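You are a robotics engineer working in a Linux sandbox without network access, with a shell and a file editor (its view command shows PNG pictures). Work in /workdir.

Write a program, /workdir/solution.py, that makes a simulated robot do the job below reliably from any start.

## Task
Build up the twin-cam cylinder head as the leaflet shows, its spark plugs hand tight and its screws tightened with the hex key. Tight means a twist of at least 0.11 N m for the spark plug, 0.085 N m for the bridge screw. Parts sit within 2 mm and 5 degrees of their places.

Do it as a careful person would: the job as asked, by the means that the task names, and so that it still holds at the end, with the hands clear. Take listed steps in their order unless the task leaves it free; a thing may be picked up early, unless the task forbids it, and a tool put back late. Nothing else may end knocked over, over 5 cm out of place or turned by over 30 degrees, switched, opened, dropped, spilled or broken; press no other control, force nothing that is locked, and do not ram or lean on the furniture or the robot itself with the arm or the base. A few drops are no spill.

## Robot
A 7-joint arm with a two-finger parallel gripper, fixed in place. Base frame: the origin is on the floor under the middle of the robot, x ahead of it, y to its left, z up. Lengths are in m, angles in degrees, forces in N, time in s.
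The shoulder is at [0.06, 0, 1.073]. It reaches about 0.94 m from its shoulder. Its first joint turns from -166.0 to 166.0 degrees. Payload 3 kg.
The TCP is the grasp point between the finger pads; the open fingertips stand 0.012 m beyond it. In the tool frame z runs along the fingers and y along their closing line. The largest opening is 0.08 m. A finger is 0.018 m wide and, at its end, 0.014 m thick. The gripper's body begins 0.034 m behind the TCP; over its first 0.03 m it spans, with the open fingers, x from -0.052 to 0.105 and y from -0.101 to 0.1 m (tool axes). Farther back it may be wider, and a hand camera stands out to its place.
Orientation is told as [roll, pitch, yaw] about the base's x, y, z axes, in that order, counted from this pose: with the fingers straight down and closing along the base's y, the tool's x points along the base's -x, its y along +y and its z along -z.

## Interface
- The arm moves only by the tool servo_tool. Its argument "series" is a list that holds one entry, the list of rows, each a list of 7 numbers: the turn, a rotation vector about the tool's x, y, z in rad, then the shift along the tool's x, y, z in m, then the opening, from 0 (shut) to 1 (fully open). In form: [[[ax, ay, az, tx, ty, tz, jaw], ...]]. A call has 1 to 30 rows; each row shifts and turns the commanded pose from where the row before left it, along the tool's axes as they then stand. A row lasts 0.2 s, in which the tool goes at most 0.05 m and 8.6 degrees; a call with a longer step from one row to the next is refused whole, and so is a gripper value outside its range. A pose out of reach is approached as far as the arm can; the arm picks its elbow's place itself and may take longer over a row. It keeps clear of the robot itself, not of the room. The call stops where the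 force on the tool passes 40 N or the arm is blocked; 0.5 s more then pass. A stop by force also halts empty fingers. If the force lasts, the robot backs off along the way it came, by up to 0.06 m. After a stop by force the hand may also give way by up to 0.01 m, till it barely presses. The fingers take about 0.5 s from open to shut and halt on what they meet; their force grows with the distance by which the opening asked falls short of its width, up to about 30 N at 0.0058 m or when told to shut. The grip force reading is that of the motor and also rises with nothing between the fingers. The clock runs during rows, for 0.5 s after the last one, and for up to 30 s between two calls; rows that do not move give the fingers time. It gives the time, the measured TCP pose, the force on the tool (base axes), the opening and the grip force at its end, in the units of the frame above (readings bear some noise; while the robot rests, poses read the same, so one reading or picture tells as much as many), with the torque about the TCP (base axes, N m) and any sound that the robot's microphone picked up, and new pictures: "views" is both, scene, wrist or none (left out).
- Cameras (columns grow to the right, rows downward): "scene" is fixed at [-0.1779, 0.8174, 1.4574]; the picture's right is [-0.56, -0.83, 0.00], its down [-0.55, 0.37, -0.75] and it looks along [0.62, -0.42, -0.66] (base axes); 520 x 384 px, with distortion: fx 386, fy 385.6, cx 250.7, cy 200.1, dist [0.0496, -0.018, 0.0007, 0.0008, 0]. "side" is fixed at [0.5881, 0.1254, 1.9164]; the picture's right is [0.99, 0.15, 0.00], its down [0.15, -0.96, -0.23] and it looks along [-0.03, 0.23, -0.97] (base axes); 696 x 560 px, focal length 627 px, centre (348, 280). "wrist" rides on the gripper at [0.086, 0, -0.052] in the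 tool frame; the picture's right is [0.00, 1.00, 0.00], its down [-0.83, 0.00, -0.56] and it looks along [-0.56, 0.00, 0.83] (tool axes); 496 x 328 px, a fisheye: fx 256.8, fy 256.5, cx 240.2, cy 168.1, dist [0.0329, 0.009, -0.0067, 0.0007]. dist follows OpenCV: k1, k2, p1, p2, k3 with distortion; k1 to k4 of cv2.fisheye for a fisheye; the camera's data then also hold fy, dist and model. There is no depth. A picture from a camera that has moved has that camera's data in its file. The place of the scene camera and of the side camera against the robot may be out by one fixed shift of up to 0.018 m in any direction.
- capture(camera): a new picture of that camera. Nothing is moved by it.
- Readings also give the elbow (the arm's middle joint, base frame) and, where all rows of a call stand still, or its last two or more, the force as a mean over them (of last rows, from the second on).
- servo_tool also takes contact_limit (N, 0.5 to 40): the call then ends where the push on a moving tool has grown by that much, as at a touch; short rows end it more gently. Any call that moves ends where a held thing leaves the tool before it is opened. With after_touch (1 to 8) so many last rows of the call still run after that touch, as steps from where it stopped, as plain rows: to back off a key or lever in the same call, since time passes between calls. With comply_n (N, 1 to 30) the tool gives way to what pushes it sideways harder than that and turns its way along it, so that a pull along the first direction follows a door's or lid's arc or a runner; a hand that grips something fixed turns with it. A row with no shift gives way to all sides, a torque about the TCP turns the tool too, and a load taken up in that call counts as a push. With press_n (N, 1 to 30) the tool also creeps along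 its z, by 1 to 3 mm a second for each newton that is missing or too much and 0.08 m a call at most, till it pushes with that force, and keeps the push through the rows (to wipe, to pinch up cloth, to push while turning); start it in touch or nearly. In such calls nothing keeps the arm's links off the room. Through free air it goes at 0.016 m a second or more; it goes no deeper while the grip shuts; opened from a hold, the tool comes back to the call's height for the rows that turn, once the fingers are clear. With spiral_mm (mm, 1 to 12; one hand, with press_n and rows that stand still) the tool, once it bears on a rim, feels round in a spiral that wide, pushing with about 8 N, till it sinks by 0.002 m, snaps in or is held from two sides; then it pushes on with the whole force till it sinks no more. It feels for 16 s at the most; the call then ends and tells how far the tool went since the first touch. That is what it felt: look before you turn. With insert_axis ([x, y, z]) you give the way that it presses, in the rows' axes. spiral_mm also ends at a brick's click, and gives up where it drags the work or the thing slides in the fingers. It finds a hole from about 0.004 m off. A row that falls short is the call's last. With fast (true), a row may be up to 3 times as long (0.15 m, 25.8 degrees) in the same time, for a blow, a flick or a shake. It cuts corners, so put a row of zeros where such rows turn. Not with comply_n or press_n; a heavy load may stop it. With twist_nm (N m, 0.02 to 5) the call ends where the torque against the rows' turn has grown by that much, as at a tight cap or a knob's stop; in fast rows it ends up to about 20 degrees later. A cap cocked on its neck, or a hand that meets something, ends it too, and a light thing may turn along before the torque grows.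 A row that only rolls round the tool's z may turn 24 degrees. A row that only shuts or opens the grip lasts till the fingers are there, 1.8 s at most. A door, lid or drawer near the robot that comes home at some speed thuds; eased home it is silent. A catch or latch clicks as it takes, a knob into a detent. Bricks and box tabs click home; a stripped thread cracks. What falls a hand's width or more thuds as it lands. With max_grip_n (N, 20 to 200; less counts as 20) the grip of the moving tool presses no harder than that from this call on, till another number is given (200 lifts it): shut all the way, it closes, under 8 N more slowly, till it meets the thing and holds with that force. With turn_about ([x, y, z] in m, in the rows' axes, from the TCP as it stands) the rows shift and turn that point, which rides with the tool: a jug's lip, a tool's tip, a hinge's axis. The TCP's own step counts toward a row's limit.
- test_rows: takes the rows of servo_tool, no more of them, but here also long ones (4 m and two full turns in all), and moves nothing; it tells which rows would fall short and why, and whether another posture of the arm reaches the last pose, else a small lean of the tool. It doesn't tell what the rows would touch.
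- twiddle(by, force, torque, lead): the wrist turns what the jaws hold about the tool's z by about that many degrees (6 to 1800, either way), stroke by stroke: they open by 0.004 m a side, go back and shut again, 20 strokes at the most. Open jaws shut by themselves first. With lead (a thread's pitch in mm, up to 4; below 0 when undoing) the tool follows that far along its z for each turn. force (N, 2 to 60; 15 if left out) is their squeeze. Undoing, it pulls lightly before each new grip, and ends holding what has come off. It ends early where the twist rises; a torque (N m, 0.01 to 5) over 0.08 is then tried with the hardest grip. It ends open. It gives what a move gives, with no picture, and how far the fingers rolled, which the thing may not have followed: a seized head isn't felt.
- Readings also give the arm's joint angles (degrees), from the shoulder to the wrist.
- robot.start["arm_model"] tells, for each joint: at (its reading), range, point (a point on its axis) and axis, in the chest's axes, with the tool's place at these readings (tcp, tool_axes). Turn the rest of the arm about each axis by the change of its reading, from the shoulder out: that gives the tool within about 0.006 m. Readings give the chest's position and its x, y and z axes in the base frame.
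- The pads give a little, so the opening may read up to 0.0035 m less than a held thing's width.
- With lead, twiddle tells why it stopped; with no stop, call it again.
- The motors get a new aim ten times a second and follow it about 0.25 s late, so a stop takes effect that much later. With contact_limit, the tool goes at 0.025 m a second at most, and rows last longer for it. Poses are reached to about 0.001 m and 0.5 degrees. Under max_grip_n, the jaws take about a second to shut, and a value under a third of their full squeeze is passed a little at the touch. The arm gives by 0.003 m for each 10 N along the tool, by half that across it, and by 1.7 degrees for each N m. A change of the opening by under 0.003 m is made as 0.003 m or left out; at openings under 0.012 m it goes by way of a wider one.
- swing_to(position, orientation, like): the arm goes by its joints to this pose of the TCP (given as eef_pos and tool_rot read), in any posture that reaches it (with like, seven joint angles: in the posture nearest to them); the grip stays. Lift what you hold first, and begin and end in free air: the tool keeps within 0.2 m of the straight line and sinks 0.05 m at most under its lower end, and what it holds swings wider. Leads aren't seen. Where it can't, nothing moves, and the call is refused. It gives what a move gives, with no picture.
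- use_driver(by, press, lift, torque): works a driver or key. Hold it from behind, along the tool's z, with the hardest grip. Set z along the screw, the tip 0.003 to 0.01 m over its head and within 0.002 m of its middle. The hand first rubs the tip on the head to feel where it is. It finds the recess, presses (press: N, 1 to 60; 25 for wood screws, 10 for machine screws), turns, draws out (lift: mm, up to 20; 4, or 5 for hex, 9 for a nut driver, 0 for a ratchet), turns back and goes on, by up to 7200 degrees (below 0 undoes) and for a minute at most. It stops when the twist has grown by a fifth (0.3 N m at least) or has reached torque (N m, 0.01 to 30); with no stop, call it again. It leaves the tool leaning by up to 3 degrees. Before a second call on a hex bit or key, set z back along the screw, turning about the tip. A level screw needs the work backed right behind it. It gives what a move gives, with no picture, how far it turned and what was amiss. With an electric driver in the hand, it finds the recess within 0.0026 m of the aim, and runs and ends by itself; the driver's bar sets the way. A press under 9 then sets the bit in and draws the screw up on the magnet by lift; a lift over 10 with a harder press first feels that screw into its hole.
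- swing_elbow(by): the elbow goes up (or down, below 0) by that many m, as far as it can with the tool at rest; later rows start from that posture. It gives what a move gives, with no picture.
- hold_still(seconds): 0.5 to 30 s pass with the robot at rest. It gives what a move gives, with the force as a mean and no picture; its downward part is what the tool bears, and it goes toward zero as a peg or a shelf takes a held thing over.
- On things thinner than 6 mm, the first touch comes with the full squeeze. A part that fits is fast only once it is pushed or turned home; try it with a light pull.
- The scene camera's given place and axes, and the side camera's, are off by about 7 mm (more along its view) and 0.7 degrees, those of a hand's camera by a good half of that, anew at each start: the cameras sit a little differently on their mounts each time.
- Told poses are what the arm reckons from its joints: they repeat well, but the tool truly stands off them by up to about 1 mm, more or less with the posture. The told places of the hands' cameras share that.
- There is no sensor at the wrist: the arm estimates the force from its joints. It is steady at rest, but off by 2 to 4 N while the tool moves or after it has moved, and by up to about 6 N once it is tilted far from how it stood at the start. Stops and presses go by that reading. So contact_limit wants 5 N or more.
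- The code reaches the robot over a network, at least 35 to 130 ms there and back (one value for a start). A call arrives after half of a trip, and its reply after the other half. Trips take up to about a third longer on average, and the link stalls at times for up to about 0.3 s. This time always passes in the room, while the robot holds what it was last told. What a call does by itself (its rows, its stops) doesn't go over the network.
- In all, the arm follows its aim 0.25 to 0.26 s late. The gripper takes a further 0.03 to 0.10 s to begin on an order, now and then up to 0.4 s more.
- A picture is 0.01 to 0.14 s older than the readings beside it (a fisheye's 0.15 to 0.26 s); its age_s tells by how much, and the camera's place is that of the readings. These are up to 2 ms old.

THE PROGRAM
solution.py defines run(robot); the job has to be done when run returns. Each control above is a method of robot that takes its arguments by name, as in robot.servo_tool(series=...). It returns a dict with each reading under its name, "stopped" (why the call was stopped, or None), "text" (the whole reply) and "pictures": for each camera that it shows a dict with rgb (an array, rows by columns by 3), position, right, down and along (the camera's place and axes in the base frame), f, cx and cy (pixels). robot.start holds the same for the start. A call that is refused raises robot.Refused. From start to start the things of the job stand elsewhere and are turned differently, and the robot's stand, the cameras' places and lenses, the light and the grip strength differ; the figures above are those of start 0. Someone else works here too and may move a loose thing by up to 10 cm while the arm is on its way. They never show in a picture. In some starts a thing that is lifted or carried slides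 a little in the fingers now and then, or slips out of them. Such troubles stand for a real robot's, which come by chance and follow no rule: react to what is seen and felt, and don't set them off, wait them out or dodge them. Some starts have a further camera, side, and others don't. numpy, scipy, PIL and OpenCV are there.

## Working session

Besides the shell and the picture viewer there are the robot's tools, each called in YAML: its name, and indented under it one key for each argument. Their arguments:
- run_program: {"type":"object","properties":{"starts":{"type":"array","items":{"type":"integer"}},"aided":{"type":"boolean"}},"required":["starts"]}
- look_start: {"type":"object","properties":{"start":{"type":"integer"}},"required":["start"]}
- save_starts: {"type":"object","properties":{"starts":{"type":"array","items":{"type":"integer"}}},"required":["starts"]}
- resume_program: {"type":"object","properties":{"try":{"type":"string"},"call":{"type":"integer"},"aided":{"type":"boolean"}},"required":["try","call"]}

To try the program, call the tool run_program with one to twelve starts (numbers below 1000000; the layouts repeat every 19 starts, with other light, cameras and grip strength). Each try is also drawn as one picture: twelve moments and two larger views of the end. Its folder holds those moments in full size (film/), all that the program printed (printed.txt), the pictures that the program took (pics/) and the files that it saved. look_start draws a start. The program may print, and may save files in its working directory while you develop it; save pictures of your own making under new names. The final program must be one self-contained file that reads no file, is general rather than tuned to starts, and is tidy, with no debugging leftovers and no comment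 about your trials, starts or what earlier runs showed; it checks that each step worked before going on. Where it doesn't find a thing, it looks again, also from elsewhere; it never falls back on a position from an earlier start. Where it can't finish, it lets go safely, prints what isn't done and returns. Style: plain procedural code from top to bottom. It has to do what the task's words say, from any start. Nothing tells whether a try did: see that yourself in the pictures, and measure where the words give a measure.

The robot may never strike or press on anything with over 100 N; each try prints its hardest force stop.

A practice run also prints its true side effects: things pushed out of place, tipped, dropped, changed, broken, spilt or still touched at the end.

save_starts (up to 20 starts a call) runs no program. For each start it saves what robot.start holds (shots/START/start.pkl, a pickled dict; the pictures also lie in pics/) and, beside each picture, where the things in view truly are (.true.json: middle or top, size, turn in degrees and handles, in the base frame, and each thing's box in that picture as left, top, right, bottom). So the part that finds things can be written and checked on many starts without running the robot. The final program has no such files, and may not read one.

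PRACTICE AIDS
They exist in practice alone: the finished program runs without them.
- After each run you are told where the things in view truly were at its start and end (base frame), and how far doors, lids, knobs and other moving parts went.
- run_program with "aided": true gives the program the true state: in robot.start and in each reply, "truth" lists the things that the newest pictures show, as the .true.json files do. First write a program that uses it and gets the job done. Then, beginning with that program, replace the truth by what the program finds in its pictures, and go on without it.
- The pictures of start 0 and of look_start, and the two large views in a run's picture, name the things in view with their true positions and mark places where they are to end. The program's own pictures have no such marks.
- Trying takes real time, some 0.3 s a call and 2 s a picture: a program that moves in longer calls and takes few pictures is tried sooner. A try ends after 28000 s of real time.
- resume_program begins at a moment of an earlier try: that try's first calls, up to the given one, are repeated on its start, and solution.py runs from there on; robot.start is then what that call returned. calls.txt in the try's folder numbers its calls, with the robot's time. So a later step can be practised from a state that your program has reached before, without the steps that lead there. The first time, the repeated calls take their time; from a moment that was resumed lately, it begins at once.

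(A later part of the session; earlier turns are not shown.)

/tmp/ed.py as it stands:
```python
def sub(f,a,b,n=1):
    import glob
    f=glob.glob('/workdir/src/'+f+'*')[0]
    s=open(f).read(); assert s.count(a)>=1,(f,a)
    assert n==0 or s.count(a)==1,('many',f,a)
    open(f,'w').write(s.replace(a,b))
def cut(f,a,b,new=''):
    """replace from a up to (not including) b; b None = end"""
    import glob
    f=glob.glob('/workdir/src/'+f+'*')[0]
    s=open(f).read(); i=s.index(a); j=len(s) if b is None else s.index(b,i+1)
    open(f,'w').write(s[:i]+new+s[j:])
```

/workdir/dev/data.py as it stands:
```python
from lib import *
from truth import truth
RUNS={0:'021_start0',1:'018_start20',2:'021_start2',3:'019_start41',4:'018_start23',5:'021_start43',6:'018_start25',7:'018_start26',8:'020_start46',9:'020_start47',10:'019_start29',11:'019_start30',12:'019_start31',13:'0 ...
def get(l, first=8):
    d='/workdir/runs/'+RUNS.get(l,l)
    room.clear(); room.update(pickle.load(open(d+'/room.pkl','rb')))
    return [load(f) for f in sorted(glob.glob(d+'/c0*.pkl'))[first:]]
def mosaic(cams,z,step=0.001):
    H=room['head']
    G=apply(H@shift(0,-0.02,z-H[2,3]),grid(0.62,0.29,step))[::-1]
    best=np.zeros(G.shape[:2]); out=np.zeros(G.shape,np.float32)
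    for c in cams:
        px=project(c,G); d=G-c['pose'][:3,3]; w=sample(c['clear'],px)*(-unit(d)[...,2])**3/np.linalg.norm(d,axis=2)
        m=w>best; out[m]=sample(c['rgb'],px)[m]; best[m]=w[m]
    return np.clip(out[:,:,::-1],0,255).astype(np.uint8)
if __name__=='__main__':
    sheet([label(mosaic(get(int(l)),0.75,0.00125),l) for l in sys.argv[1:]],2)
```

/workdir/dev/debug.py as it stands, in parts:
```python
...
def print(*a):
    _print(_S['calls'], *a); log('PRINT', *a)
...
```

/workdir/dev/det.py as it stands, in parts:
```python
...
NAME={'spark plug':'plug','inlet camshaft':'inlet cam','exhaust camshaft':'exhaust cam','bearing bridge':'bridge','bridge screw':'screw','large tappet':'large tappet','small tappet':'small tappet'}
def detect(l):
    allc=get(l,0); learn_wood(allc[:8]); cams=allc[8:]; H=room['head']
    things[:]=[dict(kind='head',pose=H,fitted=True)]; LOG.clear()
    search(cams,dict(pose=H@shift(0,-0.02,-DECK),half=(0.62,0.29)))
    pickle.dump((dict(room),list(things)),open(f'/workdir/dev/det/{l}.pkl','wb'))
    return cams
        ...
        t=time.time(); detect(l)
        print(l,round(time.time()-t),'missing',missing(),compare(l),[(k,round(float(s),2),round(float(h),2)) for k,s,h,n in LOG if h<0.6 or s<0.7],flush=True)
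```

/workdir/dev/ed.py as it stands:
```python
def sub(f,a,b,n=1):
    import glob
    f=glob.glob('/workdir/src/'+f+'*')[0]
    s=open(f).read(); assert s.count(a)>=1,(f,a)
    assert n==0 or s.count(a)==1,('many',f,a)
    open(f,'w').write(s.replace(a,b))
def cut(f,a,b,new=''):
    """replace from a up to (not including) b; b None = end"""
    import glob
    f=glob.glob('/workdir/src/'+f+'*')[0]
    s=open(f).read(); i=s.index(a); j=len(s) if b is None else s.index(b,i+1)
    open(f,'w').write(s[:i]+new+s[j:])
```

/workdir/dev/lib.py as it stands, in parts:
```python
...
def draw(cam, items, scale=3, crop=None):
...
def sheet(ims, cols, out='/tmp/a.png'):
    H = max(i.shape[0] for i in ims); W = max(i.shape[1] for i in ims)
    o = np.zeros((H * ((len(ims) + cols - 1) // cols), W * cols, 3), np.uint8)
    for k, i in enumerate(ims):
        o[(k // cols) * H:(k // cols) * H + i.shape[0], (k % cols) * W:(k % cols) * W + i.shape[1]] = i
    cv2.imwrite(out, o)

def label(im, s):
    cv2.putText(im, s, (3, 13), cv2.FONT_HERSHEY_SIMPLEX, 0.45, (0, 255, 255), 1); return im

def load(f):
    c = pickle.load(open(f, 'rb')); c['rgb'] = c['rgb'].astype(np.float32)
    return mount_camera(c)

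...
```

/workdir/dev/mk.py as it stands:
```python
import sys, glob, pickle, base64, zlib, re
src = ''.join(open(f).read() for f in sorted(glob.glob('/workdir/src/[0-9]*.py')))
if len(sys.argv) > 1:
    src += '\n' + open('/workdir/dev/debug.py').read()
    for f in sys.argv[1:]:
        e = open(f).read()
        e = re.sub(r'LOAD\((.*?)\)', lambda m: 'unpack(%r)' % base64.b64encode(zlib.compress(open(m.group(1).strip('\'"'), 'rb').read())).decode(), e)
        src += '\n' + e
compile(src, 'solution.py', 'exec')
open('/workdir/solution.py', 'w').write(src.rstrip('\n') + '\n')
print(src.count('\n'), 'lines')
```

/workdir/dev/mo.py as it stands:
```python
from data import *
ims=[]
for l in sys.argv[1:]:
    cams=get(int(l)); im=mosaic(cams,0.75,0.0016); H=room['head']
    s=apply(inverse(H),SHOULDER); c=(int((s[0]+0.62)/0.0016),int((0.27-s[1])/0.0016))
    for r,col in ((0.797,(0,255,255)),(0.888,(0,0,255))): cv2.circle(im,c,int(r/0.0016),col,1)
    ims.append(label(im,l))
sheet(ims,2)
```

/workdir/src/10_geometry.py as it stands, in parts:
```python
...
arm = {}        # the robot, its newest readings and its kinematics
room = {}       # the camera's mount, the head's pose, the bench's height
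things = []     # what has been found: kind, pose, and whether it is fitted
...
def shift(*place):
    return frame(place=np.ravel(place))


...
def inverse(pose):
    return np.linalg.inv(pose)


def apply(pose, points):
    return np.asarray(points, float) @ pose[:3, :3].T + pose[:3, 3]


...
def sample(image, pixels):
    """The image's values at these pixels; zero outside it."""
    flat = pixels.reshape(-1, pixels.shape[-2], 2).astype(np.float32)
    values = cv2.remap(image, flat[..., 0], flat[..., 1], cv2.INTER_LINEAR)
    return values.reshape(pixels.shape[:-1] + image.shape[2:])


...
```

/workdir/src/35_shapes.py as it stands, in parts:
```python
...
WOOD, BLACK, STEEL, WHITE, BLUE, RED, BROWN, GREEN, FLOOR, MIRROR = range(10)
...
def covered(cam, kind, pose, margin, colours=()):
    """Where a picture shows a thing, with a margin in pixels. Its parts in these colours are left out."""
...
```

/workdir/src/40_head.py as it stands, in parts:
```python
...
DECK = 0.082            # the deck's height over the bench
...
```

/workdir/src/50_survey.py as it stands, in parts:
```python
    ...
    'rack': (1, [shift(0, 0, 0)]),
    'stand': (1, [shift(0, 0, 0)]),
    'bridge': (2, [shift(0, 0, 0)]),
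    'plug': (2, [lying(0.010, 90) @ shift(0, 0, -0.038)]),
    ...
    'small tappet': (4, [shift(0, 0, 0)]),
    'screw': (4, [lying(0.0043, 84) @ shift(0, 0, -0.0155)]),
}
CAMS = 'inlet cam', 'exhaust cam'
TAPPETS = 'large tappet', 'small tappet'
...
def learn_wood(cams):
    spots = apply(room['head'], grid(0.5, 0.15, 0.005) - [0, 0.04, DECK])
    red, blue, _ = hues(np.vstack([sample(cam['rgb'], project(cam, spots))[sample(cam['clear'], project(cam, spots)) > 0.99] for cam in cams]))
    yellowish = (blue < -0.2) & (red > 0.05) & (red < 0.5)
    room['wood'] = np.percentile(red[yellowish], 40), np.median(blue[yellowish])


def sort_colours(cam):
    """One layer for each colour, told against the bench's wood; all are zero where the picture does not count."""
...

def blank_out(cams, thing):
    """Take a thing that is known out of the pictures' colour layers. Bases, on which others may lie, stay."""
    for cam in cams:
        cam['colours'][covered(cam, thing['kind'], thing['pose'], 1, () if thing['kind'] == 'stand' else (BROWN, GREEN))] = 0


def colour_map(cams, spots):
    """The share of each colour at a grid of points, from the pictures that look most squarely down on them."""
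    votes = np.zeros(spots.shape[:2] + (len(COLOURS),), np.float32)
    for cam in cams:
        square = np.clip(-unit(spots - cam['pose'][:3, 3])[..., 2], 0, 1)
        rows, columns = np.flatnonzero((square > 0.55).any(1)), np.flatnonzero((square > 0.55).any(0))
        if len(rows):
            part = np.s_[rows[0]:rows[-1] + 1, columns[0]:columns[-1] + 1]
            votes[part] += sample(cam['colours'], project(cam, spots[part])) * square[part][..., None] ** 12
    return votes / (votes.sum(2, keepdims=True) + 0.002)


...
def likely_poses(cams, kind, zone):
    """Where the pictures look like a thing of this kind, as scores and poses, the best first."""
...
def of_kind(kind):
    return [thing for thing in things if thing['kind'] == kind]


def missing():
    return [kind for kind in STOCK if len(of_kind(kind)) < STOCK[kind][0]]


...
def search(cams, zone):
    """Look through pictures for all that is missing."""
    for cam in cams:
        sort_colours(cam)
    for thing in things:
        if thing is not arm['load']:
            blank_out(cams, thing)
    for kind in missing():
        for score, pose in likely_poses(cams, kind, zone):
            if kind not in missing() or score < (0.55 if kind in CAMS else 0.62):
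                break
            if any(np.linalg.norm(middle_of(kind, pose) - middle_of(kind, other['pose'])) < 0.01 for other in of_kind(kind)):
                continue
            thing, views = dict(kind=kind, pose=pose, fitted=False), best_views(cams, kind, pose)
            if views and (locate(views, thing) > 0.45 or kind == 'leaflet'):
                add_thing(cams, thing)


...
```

```bash
cd /workdir/dev; export OMP_NUM_THREADS=1 OPENBLAS_NUM_THREADS=1; python3 - <<'EOF'
s=open('det.py').read()
s=s.replace("; LOG.clear()","; arm['load']=None; LOG.clear()").replace("def detect(l):","LOG=[]\nimport lib\n_loc=lib.locate\ndef _l(v,t):\n    s=_loc(v,t); LOG.append((t['kind'],s)); return s\nlib.locate=_l\ndef detect(l):")
s=s.replace("half=(0.62,0.29)))","half=(0.66,0.32)))\n    room['spread'] = ConvexHull([thing['pose'][:2, 3] for thing in things]).equations")
s=s.replace("[(k,round(float(s),2),round(float(h),2)) for k,s,h,n in LOG if h<0.6 or s<0.7]","[(k,round(float(h),2)) for k,h in LOG if h<0.6 or k=='stand'],[(1000*(k['pose']-s['pose'])[:3,3]).round(1) for k in of_kind('key') for s in of_kind('stand')]")
open('det.py','w').write(s)
EOF
(python3 det.py 0 1 2 3 4 5 6 7 8 9 > /tmp/d1.txt 2>&1 &) ; python3 det.py 10 11 12 13 14 15 16 17 18 > /tmp/d2.txt 2>&1; sleep 45; cat /tmp/d1.txt /tmp/d2.txt
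```

```text
0 31 missing [] [] [('stand', 0.77), ('plug', 0.6)] [array([  0.4,  -0.3, 112.3])]
1 30 missing [] [] [('stand', 0.93)] [array([ -1. ,  -0.8, 112.2])]
2 35 missing [] [] [('key', 0.6), ('stand', 0.9)] [array([  0.2,   0.1, 113.5])]
3 29 missing [] ['inlet cam [-0.1  0.5  0.9] tilt 24 23', 'exhaust cam [-0.7 -1.8 -0.1] tilt 0 1'] [('stand', 0.93)] [array([ -0.4,  -0.4, 110.8])]
4 29 missing [] ['inlet cam [-0.2  0.2  1.6] tilt 81 66', 'exhaust cam [ 1.9 -0.7  0.2] tilt 0 3'] [('inlet cam', 0.58), ('stand', 0.89)] [array([  0.1,  -0.2, 112.1])]
5 34 missing [] [] [('stand', 0.9)] [array([  0.1,   0.1, 112.6])]
6 31 missing ['key'] ['inlet cam [-0.1  0.7  0.8] tilt 81 83', 'exhaust cam [ 0.6 -0.6  1. ] tilt 10 10', 'screw [-0.6  1.7 -4.4] tilt 84 82'] [('key', 0.27), ('stand', 0.28), ('stand', 0.53), ('screw', 0.52)] []
7 31 missing [] [] [('exhaust cam', 0.59), ('stand', 0.83)] [array([  0.4,  -0.1, 111.7])]
Traceback (most recent call last):
  File "/workdir/dev/det.py", line 30, in <module>
    t=time.time(); detect(l)
                   ~~~~~~^^^
  File "/workdir/dev/det.py", line 13, in detect
    search(cams,dict(pose=H@shift(0,-0.02,-DECK),half=(0.66,0.32)))
    ~~~~~~^^^^^^^^^^^^^^^^^^^^^^^^^^^^^^^^^^^^^^^^^^^^^^^^^^^^^^^^^
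  File "/workdir/src/50_survey.py", line 208, in search
    if views and (locate(views, thing) > 0.45 or kind == 'leaflet'):
                  ~~~~~~^^^^^^^^^^^^^^
  File "/workdir/dev/det.py", line 8, in _l
    s=_loc(v,t); LOG.append((t['kind'],s)); return s
  File "/workdir/src/50_survey.py", line 169, in locate
    share = refit(views, thing, 0.003, 4)
  File "/workdir/src/50_survey.py", line 134, in refit
    pose, share = fit_pose(views, outline_among(thing, pose), pose, (0.005, 0.005, rise, tilt, tilt, 5), reaches,
                  ~~~~~~~~^^^^^^^^^^^^^^^^^^^^^^^^^^^^^^^^^^^^^^^^^^^^^^^^^^^^^^^^^^^^^^^^^^^^^^^^^^^^^^^^^^^^^^^
  File "/workdir/src/30_edges.py", line 60, in fit_pose
    pixels, across, shows, found = find_edges(cam, marks, pose, reach)
                                   ~~~~~~~~~~^^^^^^^^^^^^^^^^^^^^^^^^^
  File "/workdir/src/30_edges.py", line 35, in find_edges
    profile = sample(cam['rgb'], at[:, None] + steps[None, :, None] * across[:, None])
  File "/workdir/src/10_geometry.py", line 146, in sample
    values = cv2.remap(image, flat[..., 0], flat[..., 1], cv2.INTER_LINEAR)
cv2.error: OpenCV(4.12.0) /io/opencv/modules/imgproc/src/imgwarp.cpp:1703: error: (-215:Assertion failed) !_map1.empty() in function 'remap'

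10 31 missing [] [] [('stand', 0.85)] [array([ -0.1,   0.6, 112.6])]
11 31 missing [] ['exhaust cam [ 0.  -1.   0.3] tilt 0 3'] [('inlet cam', 0.57), ('stand', 0.67)] [array([ -0.8,   0.5, 112.3])]
12 32 missing [] [] [('stand', 0.85)] [array([  0. ,  -0. , 112.5])]
13 28 missing ['key', 'stand'] ['screw [ 0.  -0.6 -1.3] tilt 106 92'] [('stand', 0.38), ('stand', 0.32), ('stand', 0.38), ('stand', 0.38)] []
14 32 missing [] ['exhaust cam [ 0.4 -2.1  0.4] tilt 0 1'] [('key', 0.58), ('stand', 0.94)] [array([ -0. ,   0.1, 112.3])]
15 30 missing [] ['exhaust cam [ 0.1 -0.9  0.5] tilt 10 6'] [('stand', 0.84)] [array([  0.3,   0.6, 112.8])]
16 30 missing [] ['screw [ 0.1  0.6 -0.4] tilt 101 95'] [('stand', 0.97)] [array([ -0.1,  -0.2, 111.9])]
Traceback (most recent call last):
  File "/workdir/dev/det.py", line 30, in <module>
    t=time.time(); detect(l)
                   ~~~~~~^^^
  File "/workdir/dev/det.py", line 13, in detect
    search(cams,dict(pose=H@shift(0,-0.02,-DECK),half=(0.66,0.32)))
    ~~~~~~^^^^^^^^^^^^^^^^^^^^^^^^^^^^^^^^^^^^^^^^^^^^^^^^^^^^^^^^^
  File "/workdir/src/50_survey.py", line 208, in search
    if views and (locate(views, thing) > 0.45 or kind == 'leaflet'):
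                  ~~~~~~^^^^^^^^^^^^^^
  File "/workdir/dev/det.py", line 8, in _l
    s=_loc(v,t); LOG.append((t['kind'],s)); return s
  File "/workdir/src/50_survey.py", line 169, in locate
    share = refit(views, thing, 0.003, 4)
  File "/workdir/src/50_survey.py", line 134, in refit
    pose, share = fit_pose(views, outline_among(thing, pose), pose, (0.005, 0.005, rise, tilt, tilt, 5), reaches,
                  ~~~~~~~~^^^^^^^^^^^^^^^^^^^^^^^^^^^^^^^^^^^^^^^^^^^^^^^^^^^^^^^^^^^^^^^^^^^^^^^^^^^^^^^^^^^^^^^
  File "/workdir/src/30_edges.py", line 60, in fit_pose
    pixels, across, shows, found = find_edges(cam, marks, pose, reach)
                                   ~~~~~~~~~~^^^^^^^^^^^^^^^^^^^^^^^^^
  File "/workdir/src/30_edges.py", line 35, in find_edges
    profile = sample(cam['rgb'], at[:, None] + steps[None, :, None] * across[:, None])
  File "/workdir/src/10_geometry.py", line 146, in sample
    values = cv2.remap(image, flat[..., 0], flat[..., 1], cv2.INTER_LINEAR)
cv2.error: OpenCV(4.12.0) /io/opencv/modules/imgproc/src/imgwarp.cpp:1703: error: (-215:Assertion failed) !_map1.empty() in function 'remap'
```

```bash
cd /workdir/dev; export OMP_NUM_THREADS=1 OPENBLAS_NUM_THREADS=1; python3 - <<'EOF'
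from ed import *
sub('10','''    values = cv2.remap(image, flat[..., 0], flat[..., 1], cv2.INTER_LINEAR)
''','''    values = cv2.remap(image, flat[..., 0], flat[..., 1], cv2.INTER_LINEAR) if flat.size else np.zeros(0)
''')
sub('10','flat = pixels.reshape(-1, pixels.shape[-2], 2)','flat = pixels.reshape(int(np.prod(pixels.shape[:-2])), pixels.shape[-2], 2)')
EOF
(python3 det.py 8 9 > /tmp/d1.txt 2>&1 &) ; python3 det.py 17 18; python3 mo.py 6 13 8 17; cat /tmp/d1.txt
```

```text
17 31 missing ['key', 'stand'] [] [('stand', 0.35), ('stand', 0.35), ('stand', 0.26), ('stand', 0.37), ('screw', 0.0)] []
18 31 missing [] ['inlet cam [-0.1 -0.5 -0.1] tilt 0 5', 'exhaust cam [ 0.7 -0.6  0.6] tilt 10 12'] [('stand', 0.57)] [array([  45.8, -596.4,  112.2])]
8 29 missing [] ['inlet cam [0.  0.6 0.5] tilt 149 155', 'screw [-0.9 -0.4 -1.9] tilt 107 91'] [('stand', 0.89), ('screw', 0.0)] [array([  0. ,   0.4, 113. ])]
9 30 missing [] ['inlet cam [-0.1 -0.3  0.5] tilt 91 87'] [('stand', 0.92)] [array([ -0.1,   0.2, 112.6])]
```

View /tmp/a.png

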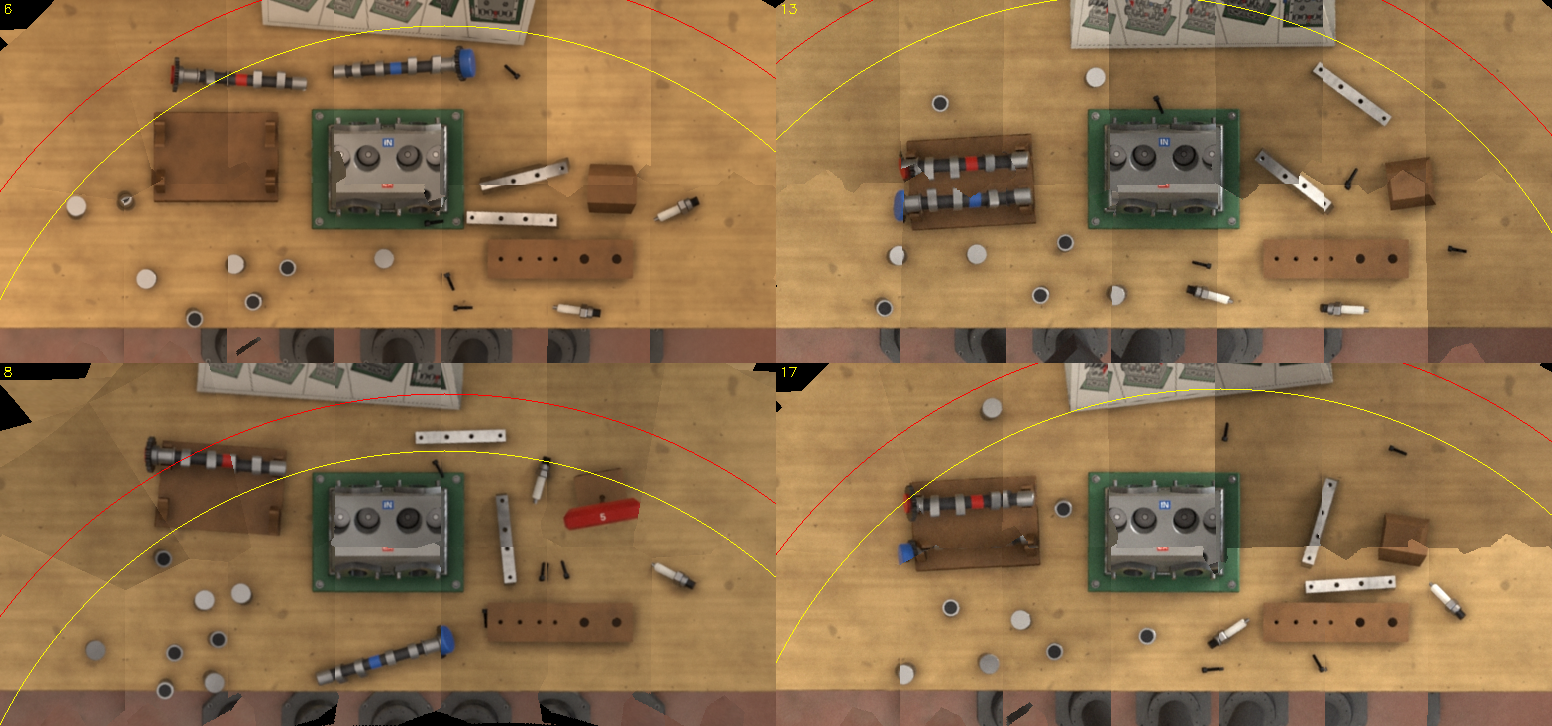

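```bash
cd /workdir/dev; export OMP_NUM_THREADS=1 OPENBLAS_NUM_THREADS=1; cat > t30.py <<'EOF'
from pl import *
ims=[]
for l in (18,6,13,17):
    allc=get(l,0); learn_wood(allc[:8]); cams=allc[8:]; w=room['wood']
    r,t=pickle.load(open(f'det/{l}.pkl','rb')); things[:]=[x for x in t if x['kind'] in ('head','leaflet','key','inlet cam','exhaust cam','block','rack')]
    H=room['head']
    for c in cams: sort_colours(c)
    for x in things: blank_out(cams,x)
    for k in ('key','stand'):
      print(l,k,[(round(float(s),2),(apply(inverse(H),p[:3,3])*1000).round()[:2]) for s,p in likely_poses(cams,k,dict(pose=H@shift(0,-0.02,-DECK),half=(0.66,0.32)))], [(apply(inverse(H),x['pose'][:3,3])*1000).round() for x in t if x['kind']==k])
    P=apply(H,(0.36,0,-0.04))
    for c in sorted(cams,key=lambda c:np.linalg.norm(c['pose'][:3,3]-P))[:3]:
        ims.append(label(draw(c,[],1),str(l)))
sheet(ims,3)
EOF
python3 t30.py
```

```text
18 key [(0.69, array([384., 101.])), (0.63, array([-303.,   26.])), (0.63, array([-267.,  -70.])), (0.62, array([-294.,  -70.]))] [array([386., 102.,  30.])]
18 stand [(0.8, array([-210.,   56.])), (0.78, array([382.,  98.])), (0.78, array([-335.,   56.])), (0.76, array([ 198., -140.]))] [array([-211.,   55.,  -82.])]
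6 key [(0.65, array([ 54., 140.])), (0.62, array([366., -43.])), (0.62, array([-252.,  131.])), (0.6, array([-18., 140.]))] []
6 stand [(0.83, array([357., -17.])), (0.81, array([-212.,   58.])), (0.8, array([357., -44.])), (0.79, array([-335.,   58.]))] [array([-218.,   55.,  -82.])]
13 key [(0.64, array([-294.,   53.])), (0.63, array([-324.,   53.])), (0.63, array([-234.,   53.])), (0.61, array([-270.,   50.]))] []
13 stand [(0.79, array([391., -10.])), (0.78, array([ 196., -140.])), (0.78, array([ 196., -154.])), (0.77, array([ 349., -140.]))] []
17 key [(0.67, array([-309.,   74.])), (0.66, array([-228.,   77.])), (0.64, array([-282.,   74.])), (0.64, array([-363.,  -76.]))] []
17 stand [(0.8, array([382.,   1.])), (0.77, array([ 196., -148.])), (0.77, array([394.,  -1.])), (0.76, array([378., -26.]))] []
```

View /tmp/a.png

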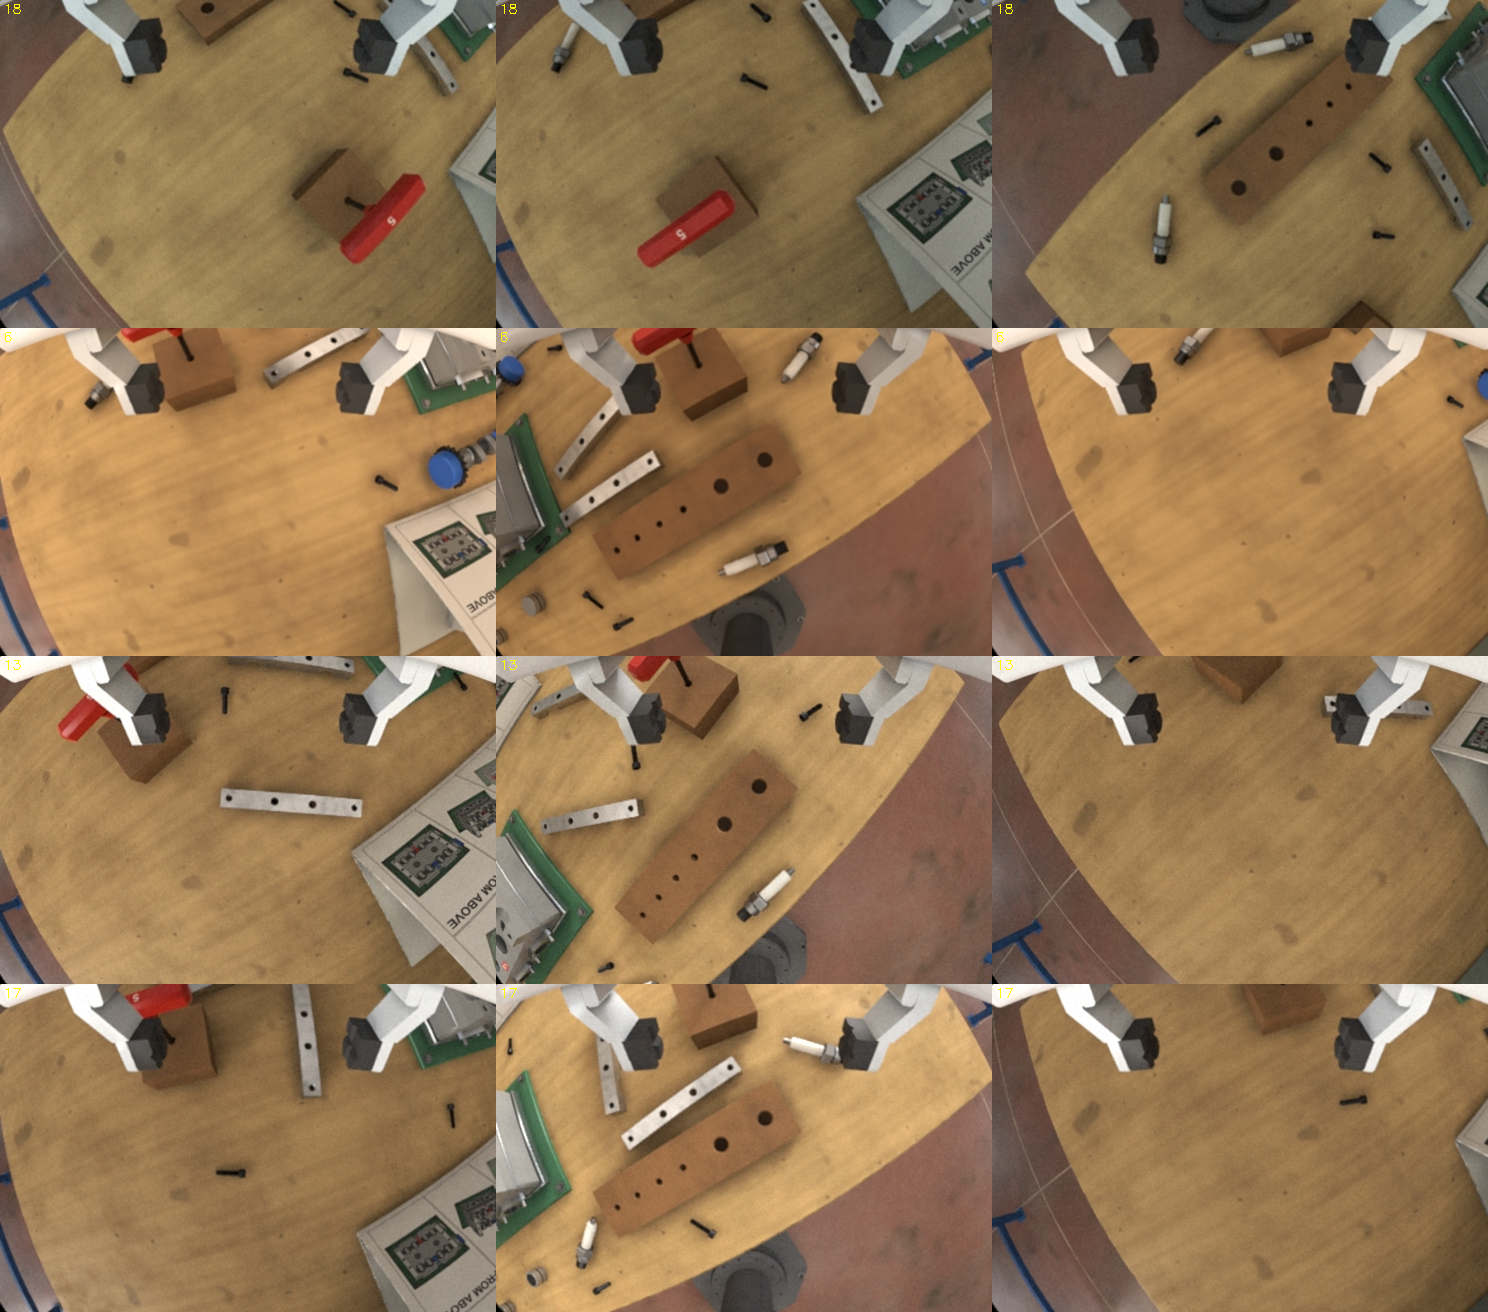

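```bash
cd /workdir/dev; export OMP_NUM_THREADS=1 OPENBLAS_NUM_THREADS=1; python3 - <<'EOF'
from ed import *
sub('50',"    'stand': (1, [shift(0, 0, 0)]),\n","")
sub('50',"shift(0, 0, -0.0155)]),\n}","shift(0, 0, -0.0155)]),\n    'stand': (1, [shift(0, 0, 0)]),\n}")
cut('50','def blank_out','def colour_map','''def blank_out(cams, thing, spared=(BROWN, GREEN)):
    """Take a thing that is known out of the pictures' colour layers. Bases, on which others may lie, are spared."""
    for cam in cams:
        cam['colours'][covered(cam, thing['kind'], thing['pose'], 1, spared)] = 0


''')
sub('50',"""    for kind in missing():
        for score""","""    for kind in missing():
        if kind == 'stand':
            for base in of_kind('block') + of_kind('rack'):
                blank_out(cams, base, ())
        for score""")
EOF
(python3 det.py 18 0 11 > /tmp/d1.txt 2>&1 &) ; python3 det.py 6 7 2; sleep 3; cat /tmp/d1.txt; cd ..; python3 dev/mk.py dev/none.py
```

```text
6 33 missing ['key'] ['inlet cam [-0.1  0.7  0.8] tilt 81 83', 'exhaust cam [ 0.6 -0.6  1. ] tilt 10 10', 'screw [-0.6  1.7 -4.4] tilt 84 82'] [('key', 0.27), ('screw', 0.52), ('stand', 0.29), ('stand', 0.39), ('stand', 0.91)] []
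7 33 missing [] [] [('exhaust cam', 0.59), ('stand', 0.83)] [array([  0.4,  -0.1, 111.7])]
2 36 missing [] [] [('key', 0.6), ('stand', 0.92)] [array([  0.2,   0.1, 113.5])]
18 31 missing [] ['inlet cam [-0.1 -0.5 -0.1] tilt 0 5', 'exhaust cam [ 0.7 -0.6  0.6] tilt 10 12'] [('stand', 0.87)] [array([ -0.3,  -0.2, 112. ])]
0 32 missing [] [] [('plug', 0.6), ('stand', 0.77)] [array([  0.4,  -0.3, 112.3])]
11 32 missing [] ['exhaust cam [ 0.  -1.   0.3] tilt 0 3'] [('inlet cam', 0.57), ('stand', 0.67)] [array([ -0.8,   0.5, 112.3])]
2053 lines
```

run_program:
  starts: [14,20,29]
  aided: true

```text
start 14: the program ran to its end; ended at 1130 s after 415 calls; force stops 0; side effects: none; picture: runs/026_start14/film.png
truly, at the start (base frame, m): large tappet middle [0.393, 0.581, 0.752], turned 96.0 degrees; large tappet middle [0.35, 0.314, 0.752], turned 71.0 degrees; large tappet middle [0.341, 0.741, 0.752], turned -120.0 degrees; large tappet middle [0.339, 0.528, 0.752], turned 64.0 degrees; small tappet middle [0.405, 0.7, 0.752], turned -10.0 degrees; small tappet middle [0.704, 0.561, 0.752], turned 20.0 degrees; small tappet middle [0.383, 0.419, 0.752], turned 115.0 degrees; small tappet middle [0.355, 0.625, 0.752], turned -1.0 degrees; inlet camshaft middle [0.532, 0.618, 0.776], turned -85.0 degrees; exhaust camshaft middle [0.612, 0.619, 0.776], turned -85.0 degrees; bearing bridge middle [0.394, -0.196, 0.749], turned 85.0 degrees; bearing bridge middle [0.701, -0.012, 0.749], turned 163.0 degrees; spark plug middle [0.619, 0.112, 0.75], turned -174.0 degrees; spark plug middle [0.387, 0.211, 0.75], turned 90.0 degrees; bridge screw middle [0.718, 0.235, 0.744], turned 21.0 degrees; bridge screw middle [0.481, 0.136, 0.744], turned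 -171.0 degrees
truly, at the end (base frame, m): large tappet middle [0.603, 0.325, 0.819], turned -55.0 degrees; large tappet middle [0.603, 0.36, 0.819], turned 70.0 degrees; large tappet middle [0.603, 0.24, 0.819], turned -84.0 degrees; large tappet middle [0.603, 0.275, 0.819], turned 105.0 degrees; small tappet middle [0.526, 0.448, 0.753], turned 3.0 degrees; small tappet middle [0.517, 0.276, 0.819], turned -100.0 degrees; small tappet middle [0.517, 0.324, 0.819], turned 176.0 degrees; small tappet middle [0.517, 0.359, 0.819], turned -10.0 degrees; inlet camshaft middle [0.532, 0.618, 0.776], turned -85.0 degrees; exhaust camshaft middle [0.612, 0.619, 0.776], turned -85.0 degrees; bearing bridge middle [0.394, -0.196, 0.749], turned 85.0 degrees; bearing bridge middle [0.701, -0.012, 0.749], turned 163.0 degrees; spark plug middle [0.56, 0.342, 0.848], turned 87.0 degrees; spark plug middle [0.56, 0.258, 0.848], turned 54.0 degrees; bridge screw middle [0.718, 0.235, 0.744], turned 21.0 degrees; bridge screw middle [0.481, 0.136, 0.744], turned -171.0 degrees
103 Trying again: the plug has slipped out of the fingers
297 Trying again: the small tappet has slipped out of the fingers
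414 Stopped: no small tappet is to be found
415 Not done: small tappet, 1 not fitted and 0 not known to be tight
415 Not done: inlet cam, 1 not fitted and 0 not known to be tight
415 Not done: exhaust cam, 1 not fitted and 0 not known to be tight
415 Not done: bridge, 2 not fitted and 0 not known to be tight
415 Not done: screw, 4 not fitted and 0 not known to be tight
415 Not done: the key is not known to be back in its stand
415 end t=1130 cpu=81

start 20: the program ran to its end; ended at 2579 s after 728 calls; force stops 0; side effects: none; picture: runs/026_start20/film.png
truly, at the start (base frame, m): large tappet middle [0.366, 0.365, 0.752], turned 148.0 degrees; large tappet middle [0.199, 0.619, 0.752], turned -76.0 degrees; large tappet middle [0.184, 0.526, 0.752], turned 27.0 degrees; large tappet middle [0.358, 0.572, 0.752], turned -173.0 degrees; small tappet middle [0.273, 0.396, 0.752], turned 69.0 degrees; small tappet middle [0.434, 0.261, 0.752], turned -97.0 degrees; small tappet middle [0.414, 0.506, 0.752], turned -99.0 degrees; small tappet middle [0.253, 0.474, 0.752], turned 162.0 degrees; inlet camshaft middle [0.429, 0.639, 0.776], turned -40.0 degrees; exhaust camshaft middle [0.485, 0.696, 0.776], turned -40.0 degrees; bearing bridge middle [0.731, 0.227, 0.749], turned 134.0 degrees; bearing bridge middle [0.819, 0.243, 0.749], turned -52.0 degrees; spark plug middle [0.819, 0.377, 0.75], turned -96.0 degrees; spark plug middle [0.503, 0.229, 0.75], turned 114.0 degrees; bridge screw middle [0.449, 0.349, 0.744], turned -117.0 degrees; bridge screw middle [0.573, 0.118, 0.744], turned 125.0 degrees
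truly, at the end (base frame, m): large tappet middle [0.621, 0.444, 0.819], turned -57.0 degrees; large tappet middle [0.596, 0.468, 0.819], turned -152.0 degrees; large tappet middle [0.656, 0.409, 0.819], turned -67.0 degrees; large tappet middle [0.68, 0.385, 0.819], turned 121.0 degrees; small tappet middle [0.535, 0.408, 0.819], turned 62.0 degrees; small tappet middle [0.595, 0.349, 0.819], turned 60.0 degrees; small tappet middle [0.619, 0.324, 0.819], turned 154.0 degrees; small tappet middle [0.56, 0.383, 0.819], turned -97.0 degrees; inlet camshaft middle [0.629, 0.436, 0.844], turned -45.0 degrees; exhaust camshaft middle [0.572, 0.372, 0.844], turned -45.0 degrees; bearing bridge middle [0.546, 0.458, 0.853], turned 134.0 degrees; bearing bridge middle [0.67, 0.334, 0.853], turned -46.0 degrees; spark plug middle [0.638, 0.367, 0.848], turned -174.0 degrees; spark plug middle [0.578, 0.426, 0.848], turned 176.0 degrees; bridge screw middle [0.715, 0.379, 0.853], turned -52.0 degrees; bridge screw middle [0.625, 0.289, 0.853], turned -157.0 degrees
386 Trying again: the inlet cam has slid in the fingers
728 end t=2579 cpu=144

start 29: the program ran to its end; ended at 2526 s after 724 calls; force stops 0; side effects: none; picture: runs/026_start29/film.png
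truly, at the start (base frame, m): large tappet middle [0.908, 0.156, 0.752], turned -150.0 degrees; large tappet middle [0.661, 0.338, 0.752], turned 156.0 degrees; large tappet middle [0.576, 0.028, 0.752], turned -129.0 degrees; large tappet middle [0.54, -0.09, 0.752], turned 99.0 degrees; small tappet middle [0.487, 0.097, 0.752], turned 34.0 degrees; small tappet middle [0.559, -0.026, 0.752], turned 169.0 degrees; small tappet middle [0.572, 0.091, 0.752], turned -32.0 degrees; small tappet middle [0.539, 0.215, 0.752], turned 82.0 degrees; inlet camshaft middle [0.671, 0.163, 0.776], turned -74.0 degrees; exhaust camshaft middle [0.749, 0.18, 0.776], turned -74.0 degrees; bearing bridge middle [0.816, -0.252, 0.749], turned -104.0 degrees; bearing bridge middle [0.76, -0.333, 0.749], turned -64.0 degrees; spark plug middle [0.641, -0.293, 0.75], turned 2.0 degrees; spark plug middle [0.584, -0.19, 0.75], turned -23.0 degrees; bridge screw middle [0.597, -0.586, 0.744], turned -122.0 degrees; bridge screw middle [0.709, -0.259, 0.744], turned -62.0 degrees
truly, at the end (base frame, m): large tappet middle [0.753, -0.159, 0.819], turned -70.0 degrees; large tappet middle [0.753, -0.076, 0.819], turned 6.0 degrees; large tappet middle [0.753, -0.125, 0.819], turned -159.0 degrees; large tappet middle [0.753, -0.041, 0.819], turned 39.0 degrees; small tappet middle [0.667, -0.125, 0.819], turned -115.0 degrees; small tappet middle [0.667, -0.16, 0.819], turned -50.0 degrees; small tappet middle [0.667, -0.075, 0.819], turned 107.0 degrees; small tappet middle [0.667, -0.041, 0.819], turned 51.0 degrees; inlet camshaft middle [0.753, -0.087, 0.844], turned -90.0 degrees; exhaust camshaft middle [0.667, -0.093, 0.844], turned -90.0 degrees; bearing bridge middle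 [0.71, -0.188, 0.853], turned -90.0 degrees; bearing bridge middle [0.71, -0.012, 0.853], turned 90.0 degrees; spark plug middle [0.71, -0.058, 0.848], turned 1.0 degrees; spark plug middle [0.71, -0.142, 0.848], turned 103.0 degrees; bridge screw middle [0.646, -0.188, 0.853], turned -121.0 degrees; bridge screw middle [0.774, -0.188, 0.853], turned -170.0 degrees
594 Trying again: the key does not stand
613 Trying again: the key does not go into its place
624 Trying again: the key does not go into its place
635 Trying again: the key does not go into its place
655 Trying again: the key does not stand
723 Trying again: it found no way there; nothing moved
723 Stopped: a step failed again and again
724 Not done: the key is not known to be back in its stand
724 end t=2526 cpu=110
```

```bash
cd /workdir; ls -la --time-style=full-iso runs/026_start*/film.png runs/026_start*/c00*.pkl | awk '{print $7,$9}' | sed -n '1p;2p' ; for r in 14 20 29; do ls -la --time-style=full-iso runs/026_start$r/film.png; done; dev/lg 026_start14 290 330; dev/lg 026_start29 570 730 | head -150
```

```text
22:36:30.460497516 runs/026_start14/c0002.pkl
22:36:33.872183759 runs/026_start14/c0004.pkl
-rw-r--r-- 1 agent agent 1586657 1970-01-01 00:00:00.000000000 +0000 runs/026_start14/film.png
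-rw-r--r-- 1 agent agent 1654443 1970-01-01 00:00:00.000000000 +0000 runs/026_start20/film.png
-rw-r--r-- 1 agent agent 1577756 1970-01-01 00:00:00.000000000 +0000 runs/026_start29/film.png
 291 858 refit -> 0.888 small tappet<-400.2 -155.1 -82.3|0 0 1> [cam291] TRUE-me [0.2 0.7 0.6] tilt 0 me 0.0
 294 864 lower -> -0.0002453 <-400.1 -155.5 -57.4|0.11 0.14 -0.98> off [ 0.1 -0.4 -0.2]
 295 866 grasp -> None grip(use 0 w 26) n3 open 24.5
 296 867 insert <24.5 -43.5 14.5|0 0.17 -0.98> 0.0106
 297 870 * servo_tool <-67.3 -26.9 107.9|0.02 0.17 -0.99> heard: thud | stopped in row 14: the held thing left the tool; the commanded pose is now the measured one
 297 870 PRINT Trying again: the small tappet has slipped out of the fingers
 297 870 recover
 298 872 find_again small tappet<-67.1 -26.9 83.0|-0.01 0.01 1>
 298 872 forget small tappet<-67.1 -26.9 83.0|-0.01 0.01 1>
 298 872 look_round [0.533 0.367 0.917]
 304 888 search -> None missing ['small tappet']
 304 888 best_pick -> {cost=3.439 thing=small tappet<-261.0 144.4 -82.0|0 0 1> number=5 tool=<-260.3 143.6 -56.0|-0.22 0.26 -0.94> way=} 
 304 888 approach small tappet<-261.0 144.4 -82.0|0 0 1> <-260.3 143.6 -56.0|-0.22 0.26 -0.94> 0.033 
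 306 896 refit -> 0.8968 small tappet<-261.3 144.2 -82.0|0 0 1> [cam306] TRUE-me [0.7 0. 0.3] tilt 0 me 0.0
 309 901 lower -> -0.0002126 <-260.6 143.4 -56.1|-0.22 0.26 -0.94> off [-0.1 0. -0.2]
 310 903 grasp -> None grip(use 0 w 26) n5 open 24.8
 311 904 insert <23.5 -43.2 15.5|0.34 0.06 -0.94> 0.0106
 318 917 lower -> -0.0003697 <24.0 -43.6 14.9|0.34 0.06 -0.94> off [-0.4 -0.6 -0.4]
 320 920 press_home small tappet<25.2 -43.3 -11.0|0 0 1> <24.5 -43.0 -14.6|0 0 1>
 325 932 lower -> 0.003051 <25.1 -37.7 23.4|0 0.26 -0.97> off [-0.3 -0.6 3.1]
 326 933 press_home -> True 
 326 933 forget small tappet<24.5 -43.0 -14.6|0 0 1>
 326 933 install small tappet <59.5 -43.0 -14.6|0 0 1> 0.004 0.0106
 326 933 take_stock [[-0.17 0.27 ..] [-0.02 0.35 [0.42 0.25 -0.25 -0.42]] [0.12 0.27 ..]]
 571 2067 * use_driver <87.0 63.2 152.0|-0.02 0 -1> turned: 847.0
 572 2114 * use_driver <87.8 63.4 149.7|-0.03 0 -1> turned: 858.0
 574 2160 * use_driver <88.2 63.3 142.0|0.02 0.02 -1> turned: 489.0 | stopped: the twist has grown
 575 2162 tighten_screw -> True 
 575 2162 return_key
 575 2162 put_aside ..
 575 2162 stand_key <180.2 -145.0 29.1|0 0 -1>
 575 2162 insert <180.2 -145.0 29.1|0 0 -1> 0.011 block<275.3 -145.0 -81.9|0 0 1>
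 577 2168 refit -> 0.9085 block<275.7 -145.8 -81.8|0 0 1> [cam577] 
 577 2168 gauge -> 0.0008159 cam577 held-nominal [ 0.1 -0.1 -5.1]
 580 2173 lower -> 0.001229 <180.9 -146.5 25.4|0.02 -0.01 -1> off [-0. -0.2 1.2]
 588 2193 refit -> 0.4033 key<177.3 -141.2 28.6|-0.02 0.04 1> [cam584 cam586 cam588] 
 588 2193 find_again key<177.3 -141.2 28.6|-0.02 0.04 1>
 588 2193 forget key<177.3 -141.2 28.6|-0.02 0.04 1>
 588 2193 look_round [ 0.567 -0.279 0.804]
 594 2210 refit -> 0.5817 key<172.8 -138.5 28.2|-0.10 0.02 0.99> [cam590 cam592 cam594] 
 594 2210 FOUND key<172.8 -138.5 28.2|-0.10 0.02 0.99> 
 594 2210 PRINT Trying again: the key does not stand
 594 2210 recover
 594 2210 return_key
 594 2210 best_pick -> {cost=0.3902 thing=key<172.8 -138.5 28.2|-0.10 0.02 0.99> number=2 tool=<173.5 -138.9 28.2|-0.12 0.11 -0.99> way=} 
 594 2210 approach key<172.8 -138.5 28.2|-0.10 0.02 0.99> <173.5 -138.9 28.2|-0.12 0.11 -0.99> 0.0235 
 596 2218 refit -> 0.5741 key<172.8 -137.8 28.3|-0.10 0.02 0.99> [cam596] 
 599 2224 lower -> 0.0002268 <173.0 -137.8 28.5|-0.12 0.11 -0.99> off [0.4 0.5 0.2]
 600 2225 grasp -> None grip(use 1 w 16) n2 open 16.9
 601 2227 stand_key <361.3 13.0 29.9|0.24 0.11 -0.97>
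 601 2227 insert <361.3 13.0 29.9|0.24 0.11 -0.97> 0.03 stand<362.0 13.4 -81.8|0 0 1>
 604 2236 refit -> 0.6815 stand<361.8 12.8 -81.8|0 0 1> [cam604] 
 604 2236 gauge -> 0.002735 cam604 held-nominal [ 1.2 -0.1 -0.6]
 610 2244 lower -> 0.03178 <360.2 12.2 60.9|0.17 0.08 -0.98> off [ 0.3 -0.1 31.8]
 611 2262 * servo_tool <360.1 11.5 60.8|0.17 0.08 -0.98> the tool went since the first touch: [-0.0007, 0.0003, 0.0]
 613 2264 PRINT Trying again: the key does not go into its place
 613 2264 recover
 613 2264 return_key
 613 2264 stand_key <361.1 12.5 29.9|0.24 0.11 -0.97>
 613 2264 insert <361.1 12.5 29.9|0.24 0.11 -0.97> 0.03 stand<361.8 12.8 -81.8|0 0 1>
 615 2266 refit -> 0.7445 stand<362.3 13.1 -81.8|0 0 1> [cam615] 
 615 2266 gauge -> 0 cam615 held-nominal [ 1.2 -0.1 -0.6]
 621 2274 lower -> 0.03147 <361.2 12.0 60.6|0.17 0.08 -0.98> off [-0.2 -0.6 31.5]
 622 2291 * servo_tool <361.0 12.1 60.6|0.18 0.09 -0.98> the tool went since the first touch: [-0.0001, 0.0005, 0.0]
 624 2293 PRINT Trying again: the key does not go into its place
 624 2293 recover
 624 2293 return_key
 624 2293 stand_key <361.6 12.7 29.9|0.24 0.11 -0.97>
 624 2293 insert <361.6 12.7 29.9|0.24 0.11 -0.97> 0.03 stand<362.3 13.1 -81.8|0 0 1>
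 626 2296 refit -> 0.6691 stand<362.4 12.9 -81.8|0 0 1> [cam626] 
 626 2296 gauge -> 0.003071 cam626 held-nominal [ 3.9 0.2 -1.6]
 632 2304 lower -> 0.03215 <358.0 10.7 60.1|0.10 0.04 -0.99> off [-0.5 0.3 32.2]
 633 2321 * servo_tool <358.8 9.9 59.9|0.10 0.04 -0.99> the tool went since the first touch: [-0.0009, -0.0005, -0.0001]
 635 2323 PRINT Trying again: the key does not go into its place
 635 2323 recover
 635 2323 return_key
 635 2323 stand_key <361.7 12.6 29.9|0.24 0.11 -0.97>
 635 2323 insert <361.7 12.6 29.9|0.24 0.11 -0.97> 0.03 stand<362.4 12.9 -81.8|0 0 1>
 637 2325 refit -> 0.6471 stand<362.2 12.9 -81.7|0 0 1> [cam637] 
 637 2325 gauge -> 0.003769 cam637 held-nominal [ 5.2 0.3 -1.1]
 640 2330 lower -> 0.02898 <356.3 10.3 58.0|0.01 -0.01 -1> off [-0.2 0.4 29. ]
 641 2342 * servo_tool <353.1 8.8 16.5|-0.01 -0.02 -1> out of reach, approached as far as the arm can: row 8 (row 8: the arm is stretched; short by 0.0 m and 0.0 degrees)
 649 2361 refit -> 0.2014 key<359.6 13.5 15.0|-0.05 0 1> [cam645 cam647 cam649] 
 649 2361 find_again key<359.6 13.5 15.0|-0.05 0 1>
 649 2361 forget key<359.6 13.5 15.0|-0.05 0 1>
 649 2361 look_round [ 0.724 -0.462 0.791]
 655 2378 refit -> 0.1524 key<347.6 9.0 30.3|0.03 0.07 1> [cam651 cam653 cam655] 
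 655 2378 search -> None missing ['key']
 655 2378 PRINT Trying again: the key does not stand
 655 2378 recover
 655 2378 return_key
 655 2378 take_stock [[-0.17 0.27 ..] [-0.02 0.35 [0.42 0.25 -0.25 -0.42]] [0.12 0.27 ..]]
 691 2451 search -> None missing ['key']
 691 2451 take_stock [[-0.24 0.22 ..] [-0.06 0.22 ..] [0.17 0.22 ..]]
 723 2523 REFUSED swing_to it found no way there; nothing moved
 723 2523 PRINT Trying again: it found no way there; nothing moved
 723 2523 PRINT Stopped: a step failed again and again
 723 2523 wind_up
 724 2526 PRINT Not done: the key is not known to be back in its stand
 724 2526 PRINT end t=2526 cpu=110
```

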